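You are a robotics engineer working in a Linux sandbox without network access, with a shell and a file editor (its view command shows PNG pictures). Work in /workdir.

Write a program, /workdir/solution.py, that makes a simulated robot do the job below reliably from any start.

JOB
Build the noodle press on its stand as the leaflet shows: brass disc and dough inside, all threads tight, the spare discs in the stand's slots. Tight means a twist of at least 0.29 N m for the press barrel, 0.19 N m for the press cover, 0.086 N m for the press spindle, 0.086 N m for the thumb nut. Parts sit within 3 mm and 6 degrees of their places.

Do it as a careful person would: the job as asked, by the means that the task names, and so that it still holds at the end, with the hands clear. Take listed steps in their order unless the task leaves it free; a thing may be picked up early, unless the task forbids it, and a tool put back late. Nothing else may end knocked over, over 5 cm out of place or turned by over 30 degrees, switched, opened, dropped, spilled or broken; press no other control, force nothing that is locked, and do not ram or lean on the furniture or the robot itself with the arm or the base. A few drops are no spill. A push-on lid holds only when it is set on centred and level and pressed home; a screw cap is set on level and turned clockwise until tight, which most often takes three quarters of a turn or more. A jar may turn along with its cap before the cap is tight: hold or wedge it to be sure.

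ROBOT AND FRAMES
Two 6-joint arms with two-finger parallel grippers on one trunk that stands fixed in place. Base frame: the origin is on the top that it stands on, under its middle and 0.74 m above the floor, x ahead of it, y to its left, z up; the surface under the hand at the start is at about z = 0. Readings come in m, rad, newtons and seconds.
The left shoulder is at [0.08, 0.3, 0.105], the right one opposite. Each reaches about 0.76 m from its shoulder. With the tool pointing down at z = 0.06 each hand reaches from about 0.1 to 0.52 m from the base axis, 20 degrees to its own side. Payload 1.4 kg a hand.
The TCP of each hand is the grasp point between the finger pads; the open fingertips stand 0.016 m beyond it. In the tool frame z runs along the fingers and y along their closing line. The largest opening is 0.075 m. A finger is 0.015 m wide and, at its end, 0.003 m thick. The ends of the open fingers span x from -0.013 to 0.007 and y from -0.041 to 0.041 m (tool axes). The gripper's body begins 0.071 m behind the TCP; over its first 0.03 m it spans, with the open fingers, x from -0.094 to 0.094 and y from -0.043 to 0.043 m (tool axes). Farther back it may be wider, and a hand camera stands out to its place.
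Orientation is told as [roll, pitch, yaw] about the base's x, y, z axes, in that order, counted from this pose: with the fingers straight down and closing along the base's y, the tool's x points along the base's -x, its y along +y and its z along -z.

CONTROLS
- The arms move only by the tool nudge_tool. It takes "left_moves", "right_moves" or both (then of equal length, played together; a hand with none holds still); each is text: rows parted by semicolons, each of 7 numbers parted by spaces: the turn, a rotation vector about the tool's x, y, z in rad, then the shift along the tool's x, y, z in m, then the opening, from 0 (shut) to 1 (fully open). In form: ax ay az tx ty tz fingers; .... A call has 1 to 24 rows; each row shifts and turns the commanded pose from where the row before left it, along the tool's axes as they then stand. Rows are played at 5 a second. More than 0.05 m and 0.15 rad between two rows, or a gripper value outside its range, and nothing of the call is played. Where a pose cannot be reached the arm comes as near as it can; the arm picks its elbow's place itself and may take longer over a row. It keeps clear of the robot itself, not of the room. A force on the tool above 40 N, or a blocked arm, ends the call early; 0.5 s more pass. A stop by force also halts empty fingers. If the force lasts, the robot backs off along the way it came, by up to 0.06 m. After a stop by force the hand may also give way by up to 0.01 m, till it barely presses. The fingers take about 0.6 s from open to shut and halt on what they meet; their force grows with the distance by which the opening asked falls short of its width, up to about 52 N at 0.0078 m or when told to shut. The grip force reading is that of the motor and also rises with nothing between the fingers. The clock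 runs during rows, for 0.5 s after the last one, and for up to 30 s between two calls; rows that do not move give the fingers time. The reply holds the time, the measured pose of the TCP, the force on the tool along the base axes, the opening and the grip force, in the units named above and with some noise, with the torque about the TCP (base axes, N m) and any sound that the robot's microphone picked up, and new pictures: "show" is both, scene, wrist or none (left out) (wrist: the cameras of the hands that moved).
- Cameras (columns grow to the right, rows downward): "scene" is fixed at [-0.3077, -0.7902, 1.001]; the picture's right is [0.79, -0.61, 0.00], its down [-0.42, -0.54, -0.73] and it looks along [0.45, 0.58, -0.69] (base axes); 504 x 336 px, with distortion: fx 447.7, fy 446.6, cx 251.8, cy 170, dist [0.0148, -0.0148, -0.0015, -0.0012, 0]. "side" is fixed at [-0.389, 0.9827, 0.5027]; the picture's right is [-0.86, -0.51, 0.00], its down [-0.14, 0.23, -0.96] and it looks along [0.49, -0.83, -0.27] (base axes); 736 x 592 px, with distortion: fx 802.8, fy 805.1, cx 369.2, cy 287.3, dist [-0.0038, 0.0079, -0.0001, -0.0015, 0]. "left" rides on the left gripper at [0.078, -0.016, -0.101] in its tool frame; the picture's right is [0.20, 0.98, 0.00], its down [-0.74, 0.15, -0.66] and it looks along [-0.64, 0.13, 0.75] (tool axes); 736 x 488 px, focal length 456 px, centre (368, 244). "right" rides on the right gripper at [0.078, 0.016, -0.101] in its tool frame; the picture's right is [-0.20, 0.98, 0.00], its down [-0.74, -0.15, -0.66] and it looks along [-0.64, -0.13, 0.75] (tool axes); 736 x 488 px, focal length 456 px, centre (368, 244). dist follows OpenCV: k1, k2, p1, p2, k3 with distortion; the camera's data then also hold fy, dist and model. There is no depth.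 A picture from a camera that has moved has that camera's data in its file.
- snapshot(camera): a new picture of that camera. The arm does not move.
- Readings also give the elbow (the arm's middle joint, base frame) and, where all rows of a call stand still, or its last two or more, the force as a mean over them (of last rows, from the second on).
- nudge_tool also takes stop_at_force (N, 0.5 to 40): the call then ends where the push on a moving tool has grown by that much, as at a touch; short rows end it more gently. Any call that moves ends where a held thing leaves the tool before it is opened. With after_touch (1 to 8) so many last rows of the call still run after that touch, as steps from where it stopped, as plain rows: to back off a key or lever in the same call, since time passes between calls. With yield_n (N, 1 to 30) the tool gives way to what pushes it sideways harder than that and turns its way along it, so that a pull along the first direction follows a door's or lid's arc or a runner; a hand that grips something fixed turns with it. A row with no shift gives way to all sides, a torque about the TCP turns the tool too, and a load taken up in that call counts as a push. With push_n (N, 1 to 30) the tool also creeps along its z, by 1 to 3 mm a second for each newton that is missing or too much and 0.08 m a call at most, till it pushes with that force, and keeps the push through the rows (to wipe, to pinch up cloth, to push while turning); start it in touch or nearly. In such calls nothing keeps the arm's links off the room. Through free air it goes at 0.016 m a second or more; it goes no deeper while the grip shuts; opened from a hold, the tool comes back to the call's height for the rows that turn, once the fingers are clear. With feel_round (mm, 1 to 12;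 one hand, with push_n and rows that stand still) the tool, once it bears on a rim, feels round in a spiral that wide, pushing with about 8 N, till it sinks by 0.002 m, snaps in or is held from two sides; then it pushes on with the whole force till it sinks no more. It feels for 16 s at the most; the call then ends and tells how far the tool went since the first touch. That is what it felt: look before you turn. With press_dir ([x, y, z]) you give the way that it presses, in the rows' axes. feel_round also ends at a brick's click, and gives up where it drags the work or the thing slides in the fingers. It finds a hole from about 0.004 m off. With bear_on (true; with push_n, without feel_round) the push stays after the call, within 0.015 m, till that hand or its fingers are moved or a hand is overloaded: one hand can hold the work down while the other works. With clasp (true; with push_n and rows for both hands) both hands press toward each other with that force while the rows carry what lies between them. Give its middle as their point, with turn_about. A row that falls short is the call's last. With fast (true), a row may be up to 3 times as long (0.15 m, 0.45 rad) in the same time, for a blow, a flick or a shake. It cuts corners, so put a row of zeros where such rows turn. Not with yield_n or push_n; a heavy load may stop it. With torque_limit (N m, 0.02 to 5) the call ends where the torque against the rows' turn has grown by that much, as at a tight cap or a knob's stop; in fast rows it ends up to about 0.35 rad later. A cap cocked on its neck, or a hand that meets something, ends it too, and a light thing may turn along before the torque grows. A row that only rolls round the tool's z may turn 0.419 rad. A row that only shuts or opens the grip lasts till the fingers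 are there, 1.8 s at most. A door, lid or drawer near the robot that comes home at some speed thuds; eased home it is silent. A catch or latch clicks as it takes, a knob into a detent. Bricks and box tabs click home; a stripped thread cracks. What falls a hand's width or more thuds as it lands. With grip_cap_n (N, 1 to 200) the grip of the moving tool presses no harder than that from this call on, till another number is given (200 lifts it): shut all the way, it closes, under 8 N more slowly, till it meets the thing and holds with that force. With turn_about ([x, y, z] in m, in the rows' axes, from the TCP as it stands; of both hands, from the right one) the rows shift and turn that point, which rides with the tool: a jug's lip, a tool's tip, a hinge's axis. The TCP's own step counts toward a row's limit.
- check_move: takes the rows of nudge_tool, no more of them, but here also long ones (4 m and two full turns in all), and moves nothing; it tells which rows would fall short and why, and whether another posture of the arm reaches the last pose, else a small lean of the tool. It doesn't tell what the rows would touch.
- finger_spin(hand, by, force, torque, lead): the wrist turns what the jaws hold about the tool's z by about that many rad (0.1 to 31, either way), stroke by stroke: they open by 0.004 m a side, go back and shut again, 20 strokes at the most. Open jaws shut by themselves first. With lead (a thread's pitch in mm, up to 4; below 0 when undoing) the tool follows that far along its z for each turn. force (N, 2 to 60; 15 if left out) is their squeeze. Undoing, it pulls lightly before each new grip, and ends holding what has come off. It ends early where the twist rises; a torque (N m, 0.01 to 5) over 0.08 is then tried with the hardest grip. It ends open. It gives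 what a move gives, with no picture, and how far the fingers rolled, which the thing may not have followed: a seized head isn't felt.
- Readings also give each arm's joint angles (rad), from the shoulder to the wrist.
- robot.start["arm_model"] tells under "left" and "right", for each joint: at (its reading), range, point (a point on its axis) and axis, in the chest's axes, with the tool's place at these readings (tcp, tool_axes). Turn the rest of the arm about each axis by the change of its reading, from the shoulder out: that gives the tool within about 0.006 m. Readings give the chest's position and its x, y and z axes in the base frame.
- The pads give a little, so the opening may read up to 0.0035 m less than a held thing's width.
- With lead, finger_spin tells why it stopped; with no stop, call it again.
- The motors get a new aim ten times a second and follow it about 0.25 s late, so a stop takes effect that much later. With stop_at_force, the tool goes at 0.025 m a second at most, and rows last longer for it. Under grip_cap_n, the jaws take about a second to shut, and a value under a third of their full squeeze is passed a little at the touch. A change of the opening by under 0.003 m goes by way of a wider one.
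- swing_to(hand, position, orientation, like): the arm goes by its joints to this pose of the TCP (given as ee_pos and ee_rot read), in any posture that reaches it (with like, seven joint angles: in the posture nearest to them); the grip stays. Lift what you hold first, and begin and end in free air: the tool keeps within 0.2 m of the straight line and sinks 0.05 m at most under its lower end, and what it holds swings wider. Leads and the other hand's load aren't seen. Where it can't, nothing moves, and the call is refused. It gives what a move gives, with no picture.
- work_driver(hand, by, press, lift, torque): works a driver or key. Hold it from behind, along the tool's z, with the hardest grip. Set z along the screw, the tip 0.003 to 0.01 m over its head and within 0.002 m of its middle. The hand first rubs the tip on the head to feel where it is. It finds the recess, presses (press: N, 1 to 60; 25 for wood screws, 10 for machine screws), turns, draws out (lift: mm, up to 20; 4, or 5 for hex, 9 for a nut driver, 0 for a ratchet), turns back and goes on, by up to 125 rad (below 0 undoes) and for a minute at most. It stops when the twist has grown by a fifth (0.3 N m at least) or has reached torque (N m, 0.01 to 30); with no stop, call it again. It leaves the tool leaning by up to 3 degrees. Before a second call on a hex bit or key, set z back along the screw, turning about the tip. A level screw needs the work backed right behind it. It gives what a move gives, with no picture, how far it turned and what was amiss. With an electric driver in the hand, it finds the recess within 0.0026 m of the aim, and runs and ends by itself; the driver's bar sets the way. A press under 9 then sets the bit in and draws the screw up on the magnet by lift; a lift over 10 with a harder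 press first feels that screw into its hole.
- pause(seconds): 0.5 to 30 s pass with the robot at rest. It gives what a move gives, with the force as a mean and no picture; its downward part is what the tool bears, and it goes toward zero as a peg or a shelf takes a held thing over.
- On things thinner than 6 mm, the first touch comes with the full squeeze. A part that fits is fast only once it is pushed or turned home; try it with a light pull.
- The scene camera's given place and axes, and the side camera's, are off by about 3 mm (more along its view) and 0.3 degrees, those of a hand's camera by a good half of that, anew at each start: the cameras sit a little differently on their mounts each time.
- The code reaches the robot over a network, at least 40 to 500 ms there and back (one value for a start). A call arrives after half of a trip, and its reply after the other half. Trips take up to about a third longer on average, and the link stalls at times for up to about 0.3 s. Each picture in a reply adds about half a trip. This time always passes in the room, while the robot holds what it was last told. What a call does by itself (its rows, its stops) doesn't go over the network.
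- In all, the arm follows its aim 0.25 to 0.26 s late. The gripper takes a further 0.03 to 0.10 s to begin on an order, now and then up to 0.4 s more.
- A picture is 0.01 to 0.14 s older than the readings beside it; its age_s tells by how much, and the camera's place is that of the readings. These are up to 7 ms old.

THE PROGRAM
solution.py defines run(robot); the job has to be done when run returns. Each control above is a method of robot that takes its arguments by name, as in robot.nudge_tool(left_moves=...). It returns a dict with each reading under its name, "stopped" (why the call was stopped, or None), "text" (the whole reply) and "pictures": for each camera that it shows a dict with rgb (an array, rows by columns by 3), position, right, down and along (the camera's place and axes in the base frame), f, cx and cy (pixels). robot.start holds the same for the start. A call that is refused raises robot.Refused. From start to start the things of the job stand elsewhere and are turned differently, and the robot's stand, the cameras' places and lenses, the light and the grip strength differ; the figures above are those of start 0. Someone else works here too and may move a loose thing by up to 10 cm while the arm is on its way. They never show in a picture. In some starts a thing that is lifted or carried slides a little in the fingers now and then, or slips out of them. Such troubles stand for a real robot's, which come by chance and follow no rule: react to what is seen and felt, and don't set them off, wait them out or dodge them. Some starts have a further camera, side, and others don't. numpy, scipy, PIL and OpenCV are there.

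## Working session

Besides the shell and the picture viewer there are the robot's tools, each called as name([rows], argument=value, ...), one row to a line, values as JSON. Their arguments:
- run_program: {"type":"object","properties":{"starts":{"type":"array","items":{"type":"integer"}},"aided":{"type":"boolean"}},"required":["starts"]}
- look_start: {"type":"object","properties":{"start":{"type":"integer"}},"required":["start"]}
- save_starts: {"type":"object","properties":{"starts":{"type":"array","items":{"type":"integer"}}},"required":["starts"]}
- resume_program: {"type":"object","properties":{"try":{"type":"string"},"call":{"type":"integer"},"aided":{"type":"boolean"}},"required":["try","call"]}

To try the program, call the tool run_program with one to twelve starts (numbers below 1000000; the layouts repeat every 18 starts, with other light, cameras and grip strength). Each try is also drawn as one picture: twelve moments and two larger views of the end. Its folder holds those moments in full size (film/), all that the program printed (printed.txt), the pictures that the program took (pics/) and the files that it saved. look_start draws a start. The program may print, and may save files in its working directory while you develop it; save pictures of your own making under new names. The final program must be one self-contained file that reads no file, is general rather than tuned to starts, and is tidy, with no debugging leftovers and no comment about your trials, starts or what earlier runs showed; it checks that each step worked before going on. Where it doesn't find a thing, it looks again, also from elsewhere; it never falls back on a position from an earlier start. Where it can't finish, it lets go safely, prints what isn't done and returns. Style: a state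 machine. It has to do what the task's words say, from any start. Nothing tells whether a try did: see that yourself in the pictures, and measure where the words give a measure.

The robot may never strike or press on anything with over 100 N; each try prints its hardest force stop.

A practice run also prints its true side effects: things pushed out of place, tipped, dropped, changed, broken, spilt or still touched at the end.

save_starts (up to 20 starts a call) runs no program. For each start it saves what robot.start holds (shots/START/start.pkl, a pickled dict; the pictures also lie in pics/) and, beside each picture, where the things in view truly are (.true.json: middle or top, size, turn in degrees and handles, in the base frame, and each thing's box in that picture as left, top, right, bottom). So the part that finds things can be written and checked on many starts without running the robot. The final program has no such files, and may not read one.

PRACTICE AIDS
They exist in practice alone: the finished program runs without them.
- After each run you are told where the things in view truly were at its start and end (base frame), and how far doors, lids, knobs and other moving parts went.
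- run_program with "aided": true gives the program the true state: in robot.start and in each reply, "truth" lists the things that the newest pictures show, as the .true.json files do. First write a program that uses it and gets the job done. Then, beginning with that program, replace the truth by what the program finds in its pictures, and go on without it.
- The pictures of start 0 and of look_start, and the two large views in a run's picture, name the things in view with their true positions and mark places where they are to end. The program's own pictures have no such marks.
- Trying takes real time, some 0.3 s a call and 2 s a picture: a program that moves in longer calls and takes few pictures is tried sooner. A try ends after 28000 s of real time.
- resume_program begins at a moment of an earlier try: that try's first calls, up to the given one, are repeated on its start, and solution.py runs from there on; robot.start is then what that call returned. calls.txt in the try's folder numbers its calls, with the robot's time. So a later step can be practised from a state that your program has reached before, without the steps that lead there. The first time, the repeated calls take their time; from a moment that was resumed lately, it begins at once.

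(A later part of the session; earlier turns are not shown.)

```bash
cd /workdir; ls; wc -l src/*.py; cat mk.sh; nproc; free -g
```

```text
__pycache__
dev
dm.py
mk.sh
mont.py
pics
runs
sent.pkl
shots
solution.py
src
src_old
src_old2
src_old3
src_old4
src_old5
start0
tools_truth.py
v
    92 src/10_geom.py
   162 src/20_shapes.py
   127 src/25_parts.py
   219 src/30_vision.py
    36 src/35_fingers.py
   122 src/40_kin.py
    90 src/45_room.py
   231 src/50_arm.py
   159 src/55_hand.py
   122 src/60_find.py
   207 src/65_eyes.py
   202 src/68_plan.py
   367 src/70_job.py
     3 src/90_run.py
  2139 total
#!/bin/bash
# mk.sh experiment.py [state.pkl]
cd /workdir
cat src/[1-8]*.py dev/harness.py > solution.py
if [ -n "$2" ]; then python3 -c "
import base64,zlib,sys
print('STATE=%r'%base64.b64encode(open('$2','rb').read()).decode())" >> solution.py; fi
for f in $1; do cat dev/$f.py >> solution.py; done
python3 -m py_compile solution.py
2
               total        used        free      shared  buff/cache   available
Mem:               3           0           3           0           0           3
Swap:              0           0           0
```

```bash
cd /workdir; cat src/10_geom.py src/20_shapes.py src/25_parts.py
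```

```text
from contextlib import suppress
from copy import copy
from functools import lru_cache, partial
from itertools import islice
from typing import NamedTuple

import cv2
import numpy as np
from numpy.linalg import inv, norm
from scipy.spatial.transform import Rotation

MM = 0.001
DEG = np.pi / 180
X, Y, Z = np.eye(3)
SIDE = {"left": 1, "right": -1}


# ---------------------------------------------------------------------------------------------
# Poses (4 x 4 matrices) and twists (a shift and a turn about a pivot)
# ---------------------------------------------------------------------------------------------

def unit(v):
    return v / np.maximum(norm(v, axis=-1, keepdims=True), 1e-12)


def rot(vector):
    vector = np.array(vector, float)
    return Rotation.from_rotvec(vector.reshape(-1, 3)).as_matrix().reshape(vector.shape + (3,))


def rotvec(matrix):
    return Rotation.from_matrix(matrix[:3, :3]).as_rotvec()


def about(axis, angle):
    return pose(rotation=rot(np.multiply.outer(angle, axis)))


def pose(position=(0, 0, 0), rotation=np.eye(3)):
    result = np.zeros(np.broadcast_shapes(np.shape(position)[:-1], rotation.shape[:-2]) + (4, 4))
    result[..., :3, :3], result[..., :3, 3], result[..., 3, 3] = rotation, position, 1
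    return result


def apply(t, points):
    shift = t[..., None, :3, 3] if np.ndim(points) > 1 else t[..., :3, 3]
    return points @ t[..., :3, :3].swapaxes(-1, -2) + shift


def shifted(t, shift):
    return pose(shift) @ t


def turn_about(pivot, vector):
    r = rot(vector)
    return pose(pivot - r @ pivot, r)


def twisted(t, twist, pivot):
    return pose(twist[..., :3]) @ turn_about(pivot, twist[..., 3:]) @ t


def twist_between(a, b, pivot=None):
    pivot = a[:3, 3] if pivot is None else pivot
    step = b @ inv(a)
    return np.r_[apply(step, pivot) - pivot, rotvec(step)]


def turn_onto(a, b):
    """The shortest turn that takes direction a to direction b."""
    axis = np.cross(a, b)
    return unit(axis) * np.arctan2(norm(axis), a @ b)


def wrap(angle, period=2 * np.pi):
    return (angle + period / 2) % period - period / 2


def tilt(place):
    return np.arccos(np.clip(place[2, 2], -1, 1))


def lean_of(place):
    """The turn that has taken an axis from the upright or the level, whichever is nearer."""
    axis = place[:3, 2]
    return turn_onto(unit(axis * (Z if abs(axis[2]) > 0.7 else X + Y)), axis)


def heading(v):
    return np.arctan2(v[..., 1], v[..., 0])


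# ---------------------------------------------------------------------------------------------
# Shapes: everything is a stack of upright prisms, given in millimetres
# ---------------------------------------------------------------------------------------------

ROUND = 12  # an outline with so many corners stands for a circle


def circle(diameter, x=0, y=0, corners=40):
    angles = np.arange(corners) * 2 * np.pi / corners
    return (np.c_[np.cos(angles), np.sin(angles)] * diameter / 2 + [x, y]) * MM


def hexagon(flats, x=0, y=0):
    return circle(flats / np.cos(30 * DEG), x, y, 6)


def rectangle(length, width, x=0, y=0):
    return (np.array([[1, 1], [-1, 1], [-1, -1], [1, -1]]) * [length / 2, width / 2] + [x, y]) * MM


def side_normals(outline):
    along = unit(np.roll(outline, -1, 0) - outline)
    return np.c_[along[:, 1], -along[:, 0]]


def distance_beside(outline, points):
    if len(outline) >= ROUND:
        centre = outline.mean(0)
        return norm(points[..., :2] - centre, axis=-1) - norm(outline[0] - centre)
    normals = side_normals(outline)
    return (points[..., :2] @ normals.T - (normals * outline).sum(1)).max(-1)


def span_inside(outline, grow, points, rays):
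    """Where along each ray it enters and leaves a convex outline."""
    normals = side_normals(outline)
    room = (normals * outline).sum(1) + grow - points[:, :2] @ normals.T
    speed = rays[:, :2] @ normals.T + 1e-12
    cut = room / speed
    return np.where(speed < 0, cut, -np.inf).max(1), np.where(speed > 0, cut, np.inf).min(1)


class Prism:
    """A convex outline with convex holes, drawn out between two heights."""

    def __init__(self, outline, low, high, holes=(), bevel=0.0, spacing=2.0, rims=(True, True)):
        self.outline, self.holes = outline, holes
        self.low, self.high, self.bevel = low * MM, high * MM, bevel * MM
        self.spacing, self.rims = spacing * MM, rims
        self.corners = np.array([[*corner, z] for z in (self.low, self.high) for corner in outline])

    def edges(self):
        """Rows of point, tangent, the two face normals, bevel and sharpness along all edges."""
        rows = []

        def add(a, b, face, other, bevel, sharp):
            count = max(1, round(norm(b - a) / self.spacing))
            for part in (np.arange(count) + 0.5) / count:
                rows.append([*(a + part * (b - a)), *unit(b - a), *face, *other, bevel, sharp])

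        for outline, way in [(self.outline, 1)] + [(hole, -1) for hole in self.holes]:
            faces = np.c_[way * side_normals(outline), np.zeros(len(outline))]
            bevel = self.bevel if way > 0 else 0
            for i, (a, b) in enumerate(zip(outline, np.roll(outline, -1, 0))):
                for z, face, drawn in zip((self.low, self.high), (-Z, Z), self.rims):
                    if drawn:
                        add(np.r_[a, z], np.r_[b, z], face, faces[i], bevel, bevel < 5 * MM)
                if way > 0:
                    sharp = len(outline) < ROUND
                    add(np.r_[a, self.low + bevel], np.r_[a, self.high - bevel],
                        faces[i - 1], faces[i], bevel * sharp, sharp)
        return np.array(rows)

    def hides(self, points, eye):
        slack = 0.3 * self.bevel + 0.25 * MM
        rays = eye - points
        heights = np.array([[self.low + slack], [self.high - slack]])
        cuts = (heights - points[:, 2]) / (rays[:, 2] + 1e-12)
        enter, leave = span_inside(self.outline, -slack, points, rays)
        enter = np.maximum(np.maximum(enter, cuts.min(0)), 0)
        leave = np.minimum(np.minimum(leave, cuts.max(0)), 1)
        hidden = enter < leave
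        for hole in self.holes:
            first, last = span_inside(hole, slack, points, rays)
            hidden &= (first > enter) | (last < leave)
        return hidden

    def distance(self, points):
        """About how far the points lie outside of it."""
        beside = distance_beside(self.outline, points)
        for hole in self.holes:
            beside = np.maximum(beside, -distance_beside(hole, points))
        over = np.maximum(self.low - points[..., 2], points[..., 2] - self.high)
        return np.where((beside > 0) & (over > 0), np.hypot(beside, over), np.maximum(beside, over))


class Shape:
    def __init__(self, *prisms):
        self.prisms = prisms
        self.rows = np.vstack([prism.edges() for prism in prisms])

    def hides(self, points, eye):
        return np.any([prism.hides(points, eye) for prism in self.prisms], 0)

    def distance(self, points):
        return np.min([prism.distance(points) for prism in self.prisms], 0)

    def contour(self, eye):
        """Points and tangents of the edges that an eye sees, all in the shape's own frame."""
        rays = eye - self.rows[:, :3]
        one, two = (rays * self.rows[:, 6:9]).sum(1) > 0, (rays * self.rows[:, 9:12]).sum(1) > 0
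        shown = (one != two) | (one & (self.rows[:, 13] > 0))
        rows, rays, border = self.rows[shown], rays[shown], (one != two)[shown]
        outward = unit(rows[:, 6:9] + rows[:, 9:12])
        grazing = unit(np.cross(rows[:, 3:6], rays))
        grazing *= np.sign((grazing * outward).sum(1))[:, None]
        bulge = np.where(border[:, None], grazing, outward) - np.sqrt(2) * outward
        points = rows[:, :3] + rows[:, 12:13] * bulge
        seen = ~self.hides(points, eye)
        return points[seen], rows[seen, 3:6]


class Group:
    """Several shapes, each at its place, that count as one."""

    def __init__(self, members):
        self.members = members

    def contour(self, eye):
        found = []
        for index, (shape, place) in enumerate(self.members):
            points, tangents = shape.contour(apply(inv(place), eye))
            points, tangents = apply(place, points), tangents @ place[:3, :3].T
            seen = ~hidden(points, eye, self.members[:index] + self.members[index + 1:])
            found.append((points[seen], tangents[seen]))
        return [np.vstack(column) for column in zip(*found)]


def hidden(points, eye, things):
    """Which points lie behind any of these pairs of a shape and its place."""
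    behind = np.zeros(len(points), bool)
    for shape, place in things:
        back = inv(place)
        behind[~behind] = shape.hides(apply(back, points[~behind]), apply(back, eye))
    return behind


class Wires:
    """Edges that are always in sight."""

    def __init__(self, lines):
        points, tangents = [], []
        for a, b in lines:
            count = int(norm(b - a) / MM) + 2
            points += [a + (b - a) * (i + 0.5) / count for i in range(count)]
            tangents += [unit(b - a)] * count
        self.points, self.tangents = np.array(points), np.array(tangents)

    def contour(self, eye):
        return self.points, self.tangents


# ---------------------------------------------------------------------------------------------
# The things of the job
# ---------------------------------------------------------------------------------------------

RING, BRASS, BARREL, DOUGH = "six-sided ring", "brass disc", "press barrel", "dough roll"
PISTON, COVER, SPINDLE = "piston", "press cover", "press spindle"
HANDLE, NUT = "cross handle", "thumb nut"
STEEL, COPPER, BLACK = SPARES = "steel disc", "copper disc", "black disc"

# The board with its rack and the spindle's holder. Its frame lies on the table under its middle.
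# The stand is loose on it; its frame lies on the floor of its socket.
BOARD = Shape(
    Prism(rectangle(259.6, 599.4), 1.5, 11.7, bevel=2, spacing=6),
    Prism(rectangle(53.7, 88.6, -89.8, 0), 12, 23.1, spacing=4),
    Prism(circle(27.6, 85, -255), 12, 40, [circle(12.9, 85, -255, 20)], spacing=4))
SLOT_Y = {STEEL: -67, COPPER: -97, BLACK: -127}
STAND = Shape(
    Prism(rectangle(110.2, 205.5, 0, -45), -24.6, 0, bevel=4.4, spacing=4),
    Prism(circle(76.25), 0, 6.4, [hexagon(57.35)], spacing=3),
    Prism(rectangle(53.7, 88, 0, -97), 0, 10.7,
          [rectangle(41, 7.2, 0, y) for y in SLOT_Y.values()], spacing=4))
STAND_ON_BOARD = pose([0.04, 0.025, 0.038])
ON_EDGE = about(X, np.pi / 2) @ pose(-MM * Z)
LAID_OUT = {BRASS: pose([0.01, 0.165, 0.02]), SPINDLE: pose([0.085, -0.255, 0.012]),
            HANDLE: pose([-0.045, -0.255, 0.02]),
            **{name: pose([-0.089, y, 0.035]) @ ON_EDGE
               for name, y in ((STEEL, -0.03), (BLACK, 0), (COPPER, 0.03))}}

# What the hands keep away from: the table, the leaflet that leans behind the board, the room that
# the platter takes up beside the board, and the camera's pole between the arms.
TABLE = Shape(Prism(rectangle(3000, 3000), -100, 0, spacing=3000))
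LEAFLET = Shape(Prism(rectangle(2, 420, 1), 0, 297, spacing=8))
LEAFLET_ROOM = Shape(Prism(rectangle(100, 430, 46), -20, 300, spacing=600))
LEAFLET_LEAN = pose(5 * MM * Z) @ about(Y, 30 * DEG)
PLATTER = Shape(Prism(rectangle(254, 170, 110, 510), 0, 13, spacing=300),
                Prism(rectangle(215, 130, 110, 510), 13, 42, spacing=300))
POLE = Shape(Prism(circle(110), 0, 45, spacing=500), Prism(circle(70), 45, 250, spacing=500))

PAD = np.array([0, 0, 10]) * MM  # the point between the finger pads that takes a part's axis
FULL_OPENING = 0.075


class Grip(NamedTuple):
    """The tool's pose in a part's frame, the part's width there and how much it is disliked."""
    tool: np.ndarray
    width: float
    cost: float

    @property
    def opening(self):
        return min(self.width + 16 * MM, FULL_OPENING)

    def centred(self, held):
        """A part's pose in the tool frame once the fingers have brought it square between them."""
        point = apply(held @ self.tool, PAD)
        return twisted(held, np.r_[-point[1] * Y, turn_onto((held @ self.tool)[:3, 1], Y)], point)

    def fits(self, width):
        return min(0.7 * self.width, self.width - 4.5 * MM) < width < self.width + 4.5 * MM


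def side_grips(width, low, high, pitches):
    """Grips across a part's axis, the fingertips down to low or, from the other end, to high."""
    grips = []
    for pitch in np.array(pitches) * DEG:
        beyond = 6 * abs(np.cos(pitch)) + 7 * abs(np.sin(pitch))
        height = low + beyond if np.cos(pitch) >= 0 else high - beyond
        tool = pose(height * MM * Z) @ about(Y, np.pi - pitch) @ pose(-PAD)
        grips.append(Grip(tool, width * MM, 0.6 * abs(np.sin(pitch - 0.1))))
    return grips


class Kind:
    """A part's shape, the grips on it, its squeeze and weight in N, and the turns that leave it the
    same. A soft part has another shape while it is pinched."""

    def __init__(self, shape, grips, squeeze, weight, turns=24, reversible=False, pinched=None):
        self.shape, self.grips, self.squeeze, self.weight = shape, grips, squeeze, weight
        self.pinched = pinched or shape
        self.middle = max(prism.high for prism in shape.prisms) / 2 * Z
        self.symmetries = about(Z, np.arange(turns) * 2 * np.pi / turns)
        if reversible:
            over = turn_about(self.middle, np.pi * X)
            self.symmetries = np.concatenate([self.symmetries, self.symmetries @ over])
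        self.tools = np.array([self.symmetries @ grip.tool for grip in grips])
        rows, chosen = shape.rows, [0]
        points = rows[:, :3] - rows[:, 12:13] * rows[:, 9:12] * np.abs(rows[:, 8:9])
        for _ in range(29):
            chosen.append(norm(points[:, None] - points[chosen], axis=2).min(1).argmax())
        self.corners = points[chosen]


SLANTS = [-60, -45, -30, -20, -10, 0, 8, 15, 22, 30, 37, 45, 52, 60]
OVERTURNED = [120, 135, 150, 165, 180, 195, 210, 225, 240]
DISC = Shape(Prism(circle(46.2), 0, 2))
FACE_GRIP = Grip(pose([0, 0.011, 0.001]) @ about(X, np.pi / 2) @ pose(-PAD), 2 * MM, 0.0)
SQUARE = Prism(rectangle(8.4, 8.4), 83, 93, spacing=1)
KINDS = {
    RING: Kind(Shape(Prism(hexagon(55.8), 0, 16, [circle(48)]),
                     Prism(circle(51), 0, 3.5, [circle(37.9)])),
               side_grips(56, 7.5, 14, SLANTS[1:-2] + OVERTURNED), 30, 1.0, turns=6),
    BRASS: Kind(DISC, side_grips(46, -1.5, 0, [0, 5, 10, 15]), 15, 0.3, reversible=True),
    BARREL: Kind(Shape(Prism(circle(46.5), 0, 85, [circle(42)])),
                 side_grips(47, 58, 0, SLANTS + [68, -68]), 45, 2.2, reversible=True),
    DOUGH: Kind(Shape(Prism(circle(38), 0, 56, bevel=6)),
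                side_grips(38, 38, 0, SLANTS + [68]), 3.5, 0.8, reversible=True,
                pinched=Shape(Prism(circle(1) * [39.5, 33], 0, 56, bevel=6))),
    PISTON: Kind(Shape(Prism(circle(39.1), 1.5, 11.5), Prism(circle(12.4), 11.5, 24)),
                 side_grips(12, 13.5, 0, SLANTS) + side_grips(39, 2, 11, OVERTURNED), 20, 0.3),
    COVER: Kind(Shape(Prism(circle(56), 0, 16, bevel=0.6),
                      Prism(circle(21.1), 16, 25.7, [circle(12)], bevel=0.5, spacing=1)),
                side_grips(56, 3, 14, SLANTS + OVERTURNED), 40, 1.7),
    SPINDLE: Kind(Shape(Prism(circle(9.7), 0, 71), Prism(circle(24.3), 71, 83, spacing=1), SQUARE,
                        Prism(circle(6.1, corners=16), 93, 103, bevel=1, spacing=1)),
                  side_grips(24, 68, 0, SLANTS), 40, 0.9),
    HANDLE: Kind(Shape(Prism(rectangle(109.8, 20.1), 0, 10.1, [rectangle(10.2, 10.2)], bevel=3.8)),
                 [Grip(shifted(tool, x * X), width, cost + 15 * abs(x)) for x in (0, -0.033)
                  for tool, width, cost in side_grips(20, 2, 0, SLANTS)],
                 30, 0.3, turns=2, reversible=True),
    NUT: Kind(Shape(Prism(circle(26), 0, 12.4, [circle(7.5, corners=24)], bevel=0.5, spacing=1),
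                    Prism(circle(25), 2.3, 18.3, bevel=7.9, rims=(False, True))),
              side_grips(26, 4, 14, SLANTS + OVERTURNED), 30, 0.5),
    **{name: Kind(DISC, [FACE_GRIP], 15, 0.3, turns=72, reversible=True) for name in SPARES}}
LOOSE = (BARREL, RING, COVER, DOUGH, PISTON, NUT)
INNER = (BRASS, DOUGH, PISTON)
```

```bash
cd /workdir; cat src/70_job.py src/90_run.py
```

```text
# ---------------------------------------------------------------------------------------------
# The state machine. Each state is a method that returns the next one.
# ---------------------------------------------------------------------------------------------

MOST_SETBACKS, MOST_STATES = 8, 70  # for one step of the leaflet
MOST_RUBS = 10
AHEAD = [(-30, -15, 0, 15, 30)]
BOTH_SIDES = [(-50, -40, -30, -20), (20, 30, 40, 50)]


class Job:
    def __init__(self, robot):
        self.robot = robot
        self.arms = [Worker(robot, hand) for hand in SIDE]
        self.arms[0].other, self.arms[1].other = self.arms[::-1]
        self.room = self.eyes = self.step = self.planner = None
        self.arm = self.grip = self.target = self.stance = self.sweep = None
        self.placed = False  # whether the step's part has been let go at its place
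        self.setbacks = self.states = self.turns = self.stalls = 0

    def run(self, state):
        while state:
            self.states += 1
            if self.setbacks > MOST_SETBACKS or self.states > MOST_STATES:
                state = self.finish
            mark(self, state)
            try:
                state = state()
            except (Setback, self.robot.Refused) as setback:
                print("Setback in %s: %s" % (state.__name__, setback))
                dbg("SETBACK", setback)
                self.setbacks += 1
                state = self.recover

    def wake(self):
        """Raises the hands, and finds their cameras' mounts and the board."""
        start = self.robot.start["pictures"]
        for arm in self.arms:
            arm.lift(0.015)
            arm.move(arm.polar(0.25, 5 * self.setbacks, 0.2, 25), step_mm=20)
            arm.regain_command()
            arm.find_mount([start[arm.hand], arm.picture()])
        fixed = [name for name in start if name not in SIDE]
        board, rate = find_board([View(self.robot.snapshot(camera=name)["pictures"][name])
                                  for name in fixed])
        dbg("board", board[:2, 3], rate)
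        if rate < 0.1:
            raise Setback("the board isn't in sight")
        self.room = self.arms[0].room = self.arms[1].room = Room(board)
        self.eyes = Eyes(self.room, self.arms)
        return self.choose_step

    def choose_step(self):
        self.step = next((step for step in STEPS if step.name not in self.room.mounted), None)
        self.setbacks, self.states, self.placed = 0, 0, False
        return self.find if self.step else self.finish

    def find(self):
        if self.step.name == HANDLE:
            self.eyes.see_square(self.arm)
        if self.step.name in self.room.lost:
            self.eyes.seek_lost()
        if self.step.name in self.room.lost:
            raise Setback("the %s isn't in sight" % self.step.name)
        return self.pick

    def pick(self):
        room, name, kind = self.room, self.step.name, self.step.kind
        self.planner, self.placed = Planner(room, self.arms, self.step), False
        self.arm, self.grip, tool = self.planner.grasp()
        arm = self.arm
        arm.opening, arm.grip_cap = self.grip.opening, kind.squeeze
        arm.travel(stand_off(room.places[name] @ tool))
        self.eyes.refit(name, self.eyes.look(arm), 2.5, 1.5)
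        arm.move(shifted(room.places[name] @ tool, 10 * MM * Z))
        self.eyes.refit(name, self.eyes.look(arm), 1.5, 1)
        arm.creep(room.places[name] @ tool)
        arm.shut(kind.squeeze)
        dbg("width", arm.width / MM, arm.reply[arm.hand + "_grasp_force"])
        if not self.grip.fits(arm.width):
            room.lose(name, room.middle(name))
            raise Setback("the fingers missed the %s" % name)
        helds = inv(arm.tool) @ room.places.pop(name) @ kind.symmetries
        arm.load = name
        arm.held = self.grip.centred(helds[np.trace(helds @ self.grip.tool, 0, 1, 2).argmax()])
        arm.lift(0.045 if name == SPINDLE else 0.03)
        if self.eyes.see_load(arm, self.eyes.look(arm)) < 0.25 and name in SPARES:
            self.lose_load()
            raise Setback("the %s isn't between the fingers" % name)
        return self.carry

    def carry(self):
        direct, self.target = self.planner.delivery(self.arm, self.grip)
        if not direct:
            return self.regrip
        self.arm.travel(shifted(self.target, (self.step.depth + 0.02) * Z) @ inv(self.arm.held))
        return self.aim

    def regrip(self):
        """Puts the part on the ground, to be taken anew."""
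        self.set_down(self.target)
        self.eyes.refit(self.step.name, self.eyes.look(self.arm), 2.5, 2)
        return self.pick

    def aim(self):
        """Holds the part over its place, and sees from three sides how far it is off."""
        arm, step, room = self.arm, self.step, self.room
        self.eyes.see_load(arm, self.eyes.look(arm))
        goal = self.target @ inv(arm.held)
        arm.move(shifted(goal, (step.depth + 8 * MM) * Z), step_mm=4)
        turns = np.outer([0, -0.8, -1.6] if step.thread else [0], Z)
        views = self.watch(turn_about(step.entry(room), turns) @ goal, BOTH_SIDES)
        on_stand = inv(room.stand) @ self.target
        self.eyes.track_stand(views)
        views.append(self.eyes.look(arm))
        self.eyes.see_load(arm, views[-1])
        guess = arm.tool @ arm.held
        keep("aim", views, guess)
        seen, _ = self.eyes.sight(step, step.kind.pinched, guess, spread(1.6, 0.3), views)
        self.target = guess @ inv(seen) @ room.stand @ on_stand
        return self.insert

    def insert(self):
        """Lowers the part into its place. Where it lands on the rim, it is rubbed in lightly."""
        arm, step = self.arm, self.step
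        goal = self.target @ inv(arm.held)
        for tolerance in np.arange(0.7, 1.5, 0.1) * MM:
            arm.move(shifted(goal, (step.depth + 11 * MM) * Z), step_mm=5)
            arm.creep(shifted(goal, max(step.depth + MM, 0) * Z))
            tell(step.name, step.parent)
            if step.depth > 0 or norm((arm.tool @ arm.held - self.target)[:2, 3]) < tolerance:
                break
        rubs = 0
        while step.depth > 0 and arm.lower(goal) > step.tolerance:
            if rubs == MOST_RUBS:
                raise Setback("the %s doesn't go in" % step.name)
            goal, rubs = arm.rub(goal, self.target[:3, 3], rubs), rubs + 1
            tell(step.name, step.parent)
        tell(step.name, step.parent)
        self.target = goal @ arm.held
        if step.thread:
            return self.start_thread
        self.let_go()
        return self.check

    def start_thread(self):
        """Gives the part its first turn before the fingers let it go."""
        arm, centre = self.arm, self.target[:3, 3]
        turns = np.arange(1, 10) * 10 * DEG
        clear = arm.dislike(turn_about(centre, np.outer(-turns, Z)) @ arm.tool) < 6
        angle = 10 * DEG * np.cumprod(clear).sum()
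        arm.send(arm.commands(arm.arc(arm.aimed, centre, angle)), torque_limit=0.2)
        dbg("first turn", angle / DEG, (arm.tool @ arm.held - self.target)[:3, 3] / MM, arm.torque)
        tell(self.step.name)
        self.let_go()
        self.turns = 0
        return self.take_stance

    def take_stance(self):
        """Brings the hand that can turn the part best to the start of its stroke."""
        self.gauge()
        arm, self.stance, self.sweep = self.planner.stroke()
        if arm is not self.arm:
            self.arm.park()
        self.arm, self.stalls, start = arm, 0, self.stroke_pose(0)
        above = arm.calibration.tool(arm.raised(arm.solve(start), 0.035, 0.05))
        turns = np.outer(np.linspace(0, -self.sweep, 6), Z)
        self.watch([above, *turn_about(self.step.entry(self.room), turns) @ start], AHEAD)
        arm.opening = self.grip.opening
        arm.travel(above)
        self.eyes.look(arm)
        return self.screw

    def screw(self):
        """Runs the thread in by a few strokes."""
        arm, step, thread = self.arm, self.step, self.step.thread
        centre = step.entry(self.room)
        arm.move(self.stroke_pose(0))
        self.eyes.look(arm)
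        for last in (False, False, True):
            self.grip_part(thread.squeeze)
            snug = arm.send(arm.commands(arm.arc(self.stroke_pose(0), centre, self.sweep, 1.5 * MM)),
                            torque_limit=min(0.1, thread.torque / 4))
            turned = -twist_between(self.stroke_pose(0), arm.aimed)[5]
            self.turns += turned / (2 * np.pi)
            self.stalls = self.stalls + 1 if snug else 0
            dbg("stroke", self.turns, snug, turned / DEG, "T", arm.torque, "w", arm.width / MM)
            tell(step.name, "press stand")
            arm.release(self.grip.opening)
            self.room.put(step.name, shifted(self.room.places[step.name],
                                             -thread.lead * turned / (2 * np.pi) * Z))
            height = self.gauge() if snug or last else None
            back = arm.arc(self.stroke_pose(turned), centre, -turned, step=0.28)
            arm.send(arm.commands(back), fast=True)
            if snug:
                break
        overdue = self.turns > (step.let_go - step.seat) / thread.lead + 1.5
        if self.stalls >= 3 or (height < step.seat + 2 * MM and (snug or overdue)):
            return self.tighten
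        if overdue and height > step.let_go - MM:
            self.placed = False
            raise Setback("the %s doesn't take its thread" % step.name)
        return self.screw

    def tighten(self):
        """Twists the part by small steps with a firm grip, bearing down to hold the stand."""
        arm, thread, centre = self.arm, self.step.thread, self.step.entry(self.room)
        start = 0.3 * self.sweep
        arm.follow(arm.arc(self.stroke_pose(0), centre, start))
        self.grip_part(45)
        for count in range(1, 21):
            turned = start + count * thread.notch * DEG
            arm.send(arm.commands([arm.solve(self.stroke_pose(turned))], press=thread.press))
            dbg("twist", count * thread.notch, arm.torque, arm.reply[arm.hand + "_wrist_force"], -twist_between(self.stroke_pose(start), arm.tool)[5] / DEG)
            tell(self.step.name, "press stand", RING, SPINDLE, COVER)
            tight = arm.torque > thread.torque
            if tight:
                break
        arm.release(self.grip.opening)
        if not tight:
            arm.follow(arm.arc(self.stroke_pose(turned), centre, -turned))
            return self.screw
        arm.lift(0.035)
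        return self.check

    def check(self):
        """Looks whether the part sits in its place."""
        room, step, arm = self.room, self.step, self.arm
        if step.name in (DOUGH, PISTON):
            arm.view_from(step.entry(room), (0.16, 0.18, 0.2), (10, 15, 20, 25, 30), (-20, 0, 20),
                          slant=24)
        views = [self.eyes.look(arm), self.eyes.look(arm.other)]
        seat = self.seat(step.seat)
        keep("check", views, seat)
        if not self.eyes.seated(step, views, seat):
            raise Setback("the %s doesn't sit in its place" % step.name)
        room.put(step.name, seat)
        room.mounted.append(step.name)
        return self.choose_step

    def tamp(self):
        """Rubs a part that has caught on the rim down with the shut fingertips."""
        arm, step = self.arm, self.step
        tool = pose(step.entry(self.room), (self.target @ inv(arm.held))[:3, :3]) @ pose(-0.015 * Z)
        arm.shut(10)
        arm.travel(shifted(tool, (2 * step.kind.middle[2] + 0.01) * Z))
        arm.lower(shifted(tool, -0.011 * Z))
        arm.lift(0.045)
        arm.release(FULL_OPENING)
        return self.check

    def take_back(self):
        """Sees what has become of a part that didn't come to sit in its place."""
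        room, step = self.room, self.step
        views = [self.eyes.look(arm) for arm in self.arms]
        place, merit = max((self.eyes.locate(step, shifted(self.target, rise * MM * Z), views)
                            for rise in (0, 7, 14, 21)), key=lambda found: found[1])
        if merit > 0.27 and step.name not in INNER:
            room.put(step.name, place)
        else:
            room.lose(step.name, step.entry(room))
        return self.find

    def recover(self):
        """Gets the hands clear after a setback and takes up the step again."""
        arm = self.arm
        if not arm:
            return self.find if self.room else self.wake
        if arm.load and (arm.emptied or not self.grip.fits(arm.width)):
            self.lose_load()
        if not arm.load:
            arm.release(max(arm.opening, arm.width + 12 * MM))
        if arm.gaps(arm.aim, loaded=True).min() < 10 * MM:
            arm.lift(0.04)
        if not self.placed:
            with suppress(Setback):
                arm.other.park()
            return self.carry if arm.load else self.find
        if self.step.thread:
            return self.take_stance
        return self.tamp if self.step.name in INNER and self.setbacks % 3 else self.take_back

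    def finish(self):
        if self.arm and self.arm.load:
            with suppress(Setback, self.robot.Refused):
                self.arm.lift(0.04)
                self.set_down(self.planner.relay(self.arm, self.grip)[1])
        for arm in self.arms if self.room else []:
            with suppress(Setback, self.robot.Refused):
                if not arm.load:
                    arm.release(max(arm.opening, arm.width + 12 * MM))
                arm.park()
        missing = [step.name for step in STEPS if not self.room or step.name not in self.room.mounted]
        print("Not done: " + ", ".join(missing) if missing else "The press is built.")

    # What the states share

    def watch(self, tools, sides):
        """Pictures of the step's place from the other hand, which keeps clear of these poses."""
        arm, point = self.arm, self.step.entry(self.room)
        arm.other.opening = FULL_OPENING
        postures = [arm.aim, *arm.calibration.angles(np.array(tools))]
        views = [self.eyes.look(arm.other) for yaws in sides
                 if arm.other.view_from(point, (0.25, 0.28, 0.32, 0.37), (15, 25, 35, 45), yaws,
                                        beside=postures)]
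        if not views:
            arm.other.park()
        return views

    def set_down(self, place):
        arm = self.arm
        arm.travel(stand_off(place @ inv(arm.held)))
        self.eyes.see_load(arm, self.eyes.look(arm))
        goal = place @ inv(arm.held)
        arm.move(shifted(goal, 12 * MM * Z))
        arm.creep(shifted(goal, 6 * MM * Z))
        arm.lower(goal)
        self.room.put(arm.load, self.room.levelled(self.step.kind, place))
        arm.release(self.grip.opening)
        arm.move(shifted(goal, 12 * MM * Z), stand_off(goal))

    def seat(self, height):
        """The part's pose at this height, turned the way it was brought."""
        seats = self.step.targets(self.room, height)
        return seats[np.abs(seats[:, :3, 0] @ self.target[:3, 0]).argmax()]

    def let_go(self):
        self.room.put(self.step.name, self.seat(self.step.let_go))
        self.placed = True
        self.arm.release(self.arm.width + 10 * MM)
        self.arm.lift(0.035)

    def lose_load(self):
        """Takes note that the fingers are empty. The part may have gone into its place."""
        step, arm = self.step, self.arm
        spot, arm.load = (arm.tool @ arm.held)[:3, 3], None
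        self.placed = norm(spot - step.entry(self.room)) < 0.035
        if self.placed:
            self.room.put(step.name, self.seat(step.let_go))
        else:
            self.room.lose(step.name, spot)

    def grip_part(self, squeeze):
        self.arm.shut(squeeze)
        if not self.grip.fits(self.arm.width):
            raise Setback("the fingers missed the %s" % self.step.name)

    def stroke_pose(self, turned):
        return pose(self.room.places[self.step.name][:3, 3]) @ about(Z, -turned) @ self.stance

    def gauge(self):
        """Measures how high a threaded part stands on its parent."""
        room, step = self.room, self.step
        views = [self.eyes.look(self.arm), self.eyes.look(self.arm.other)]
        base = step.base(room)
        keep("gauge", views, base)
        place, merit = self.eyes.locate(step, room.places[step.name], views)
        if merit < 0.12:
            self.placed = False
            room.lose(step.name, step.entry(room))
            raise Setback("the %s isn't on its thread" % step.name)
        height = (place - base)[2, 3]
        dbg("gauge", height / MM, merit)
        room.put(step.name, shifted(base, max(height, step.seat) * Z))
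        return height


def run(robot):
    job = Job(robot)
    job.run(job.wake)
```

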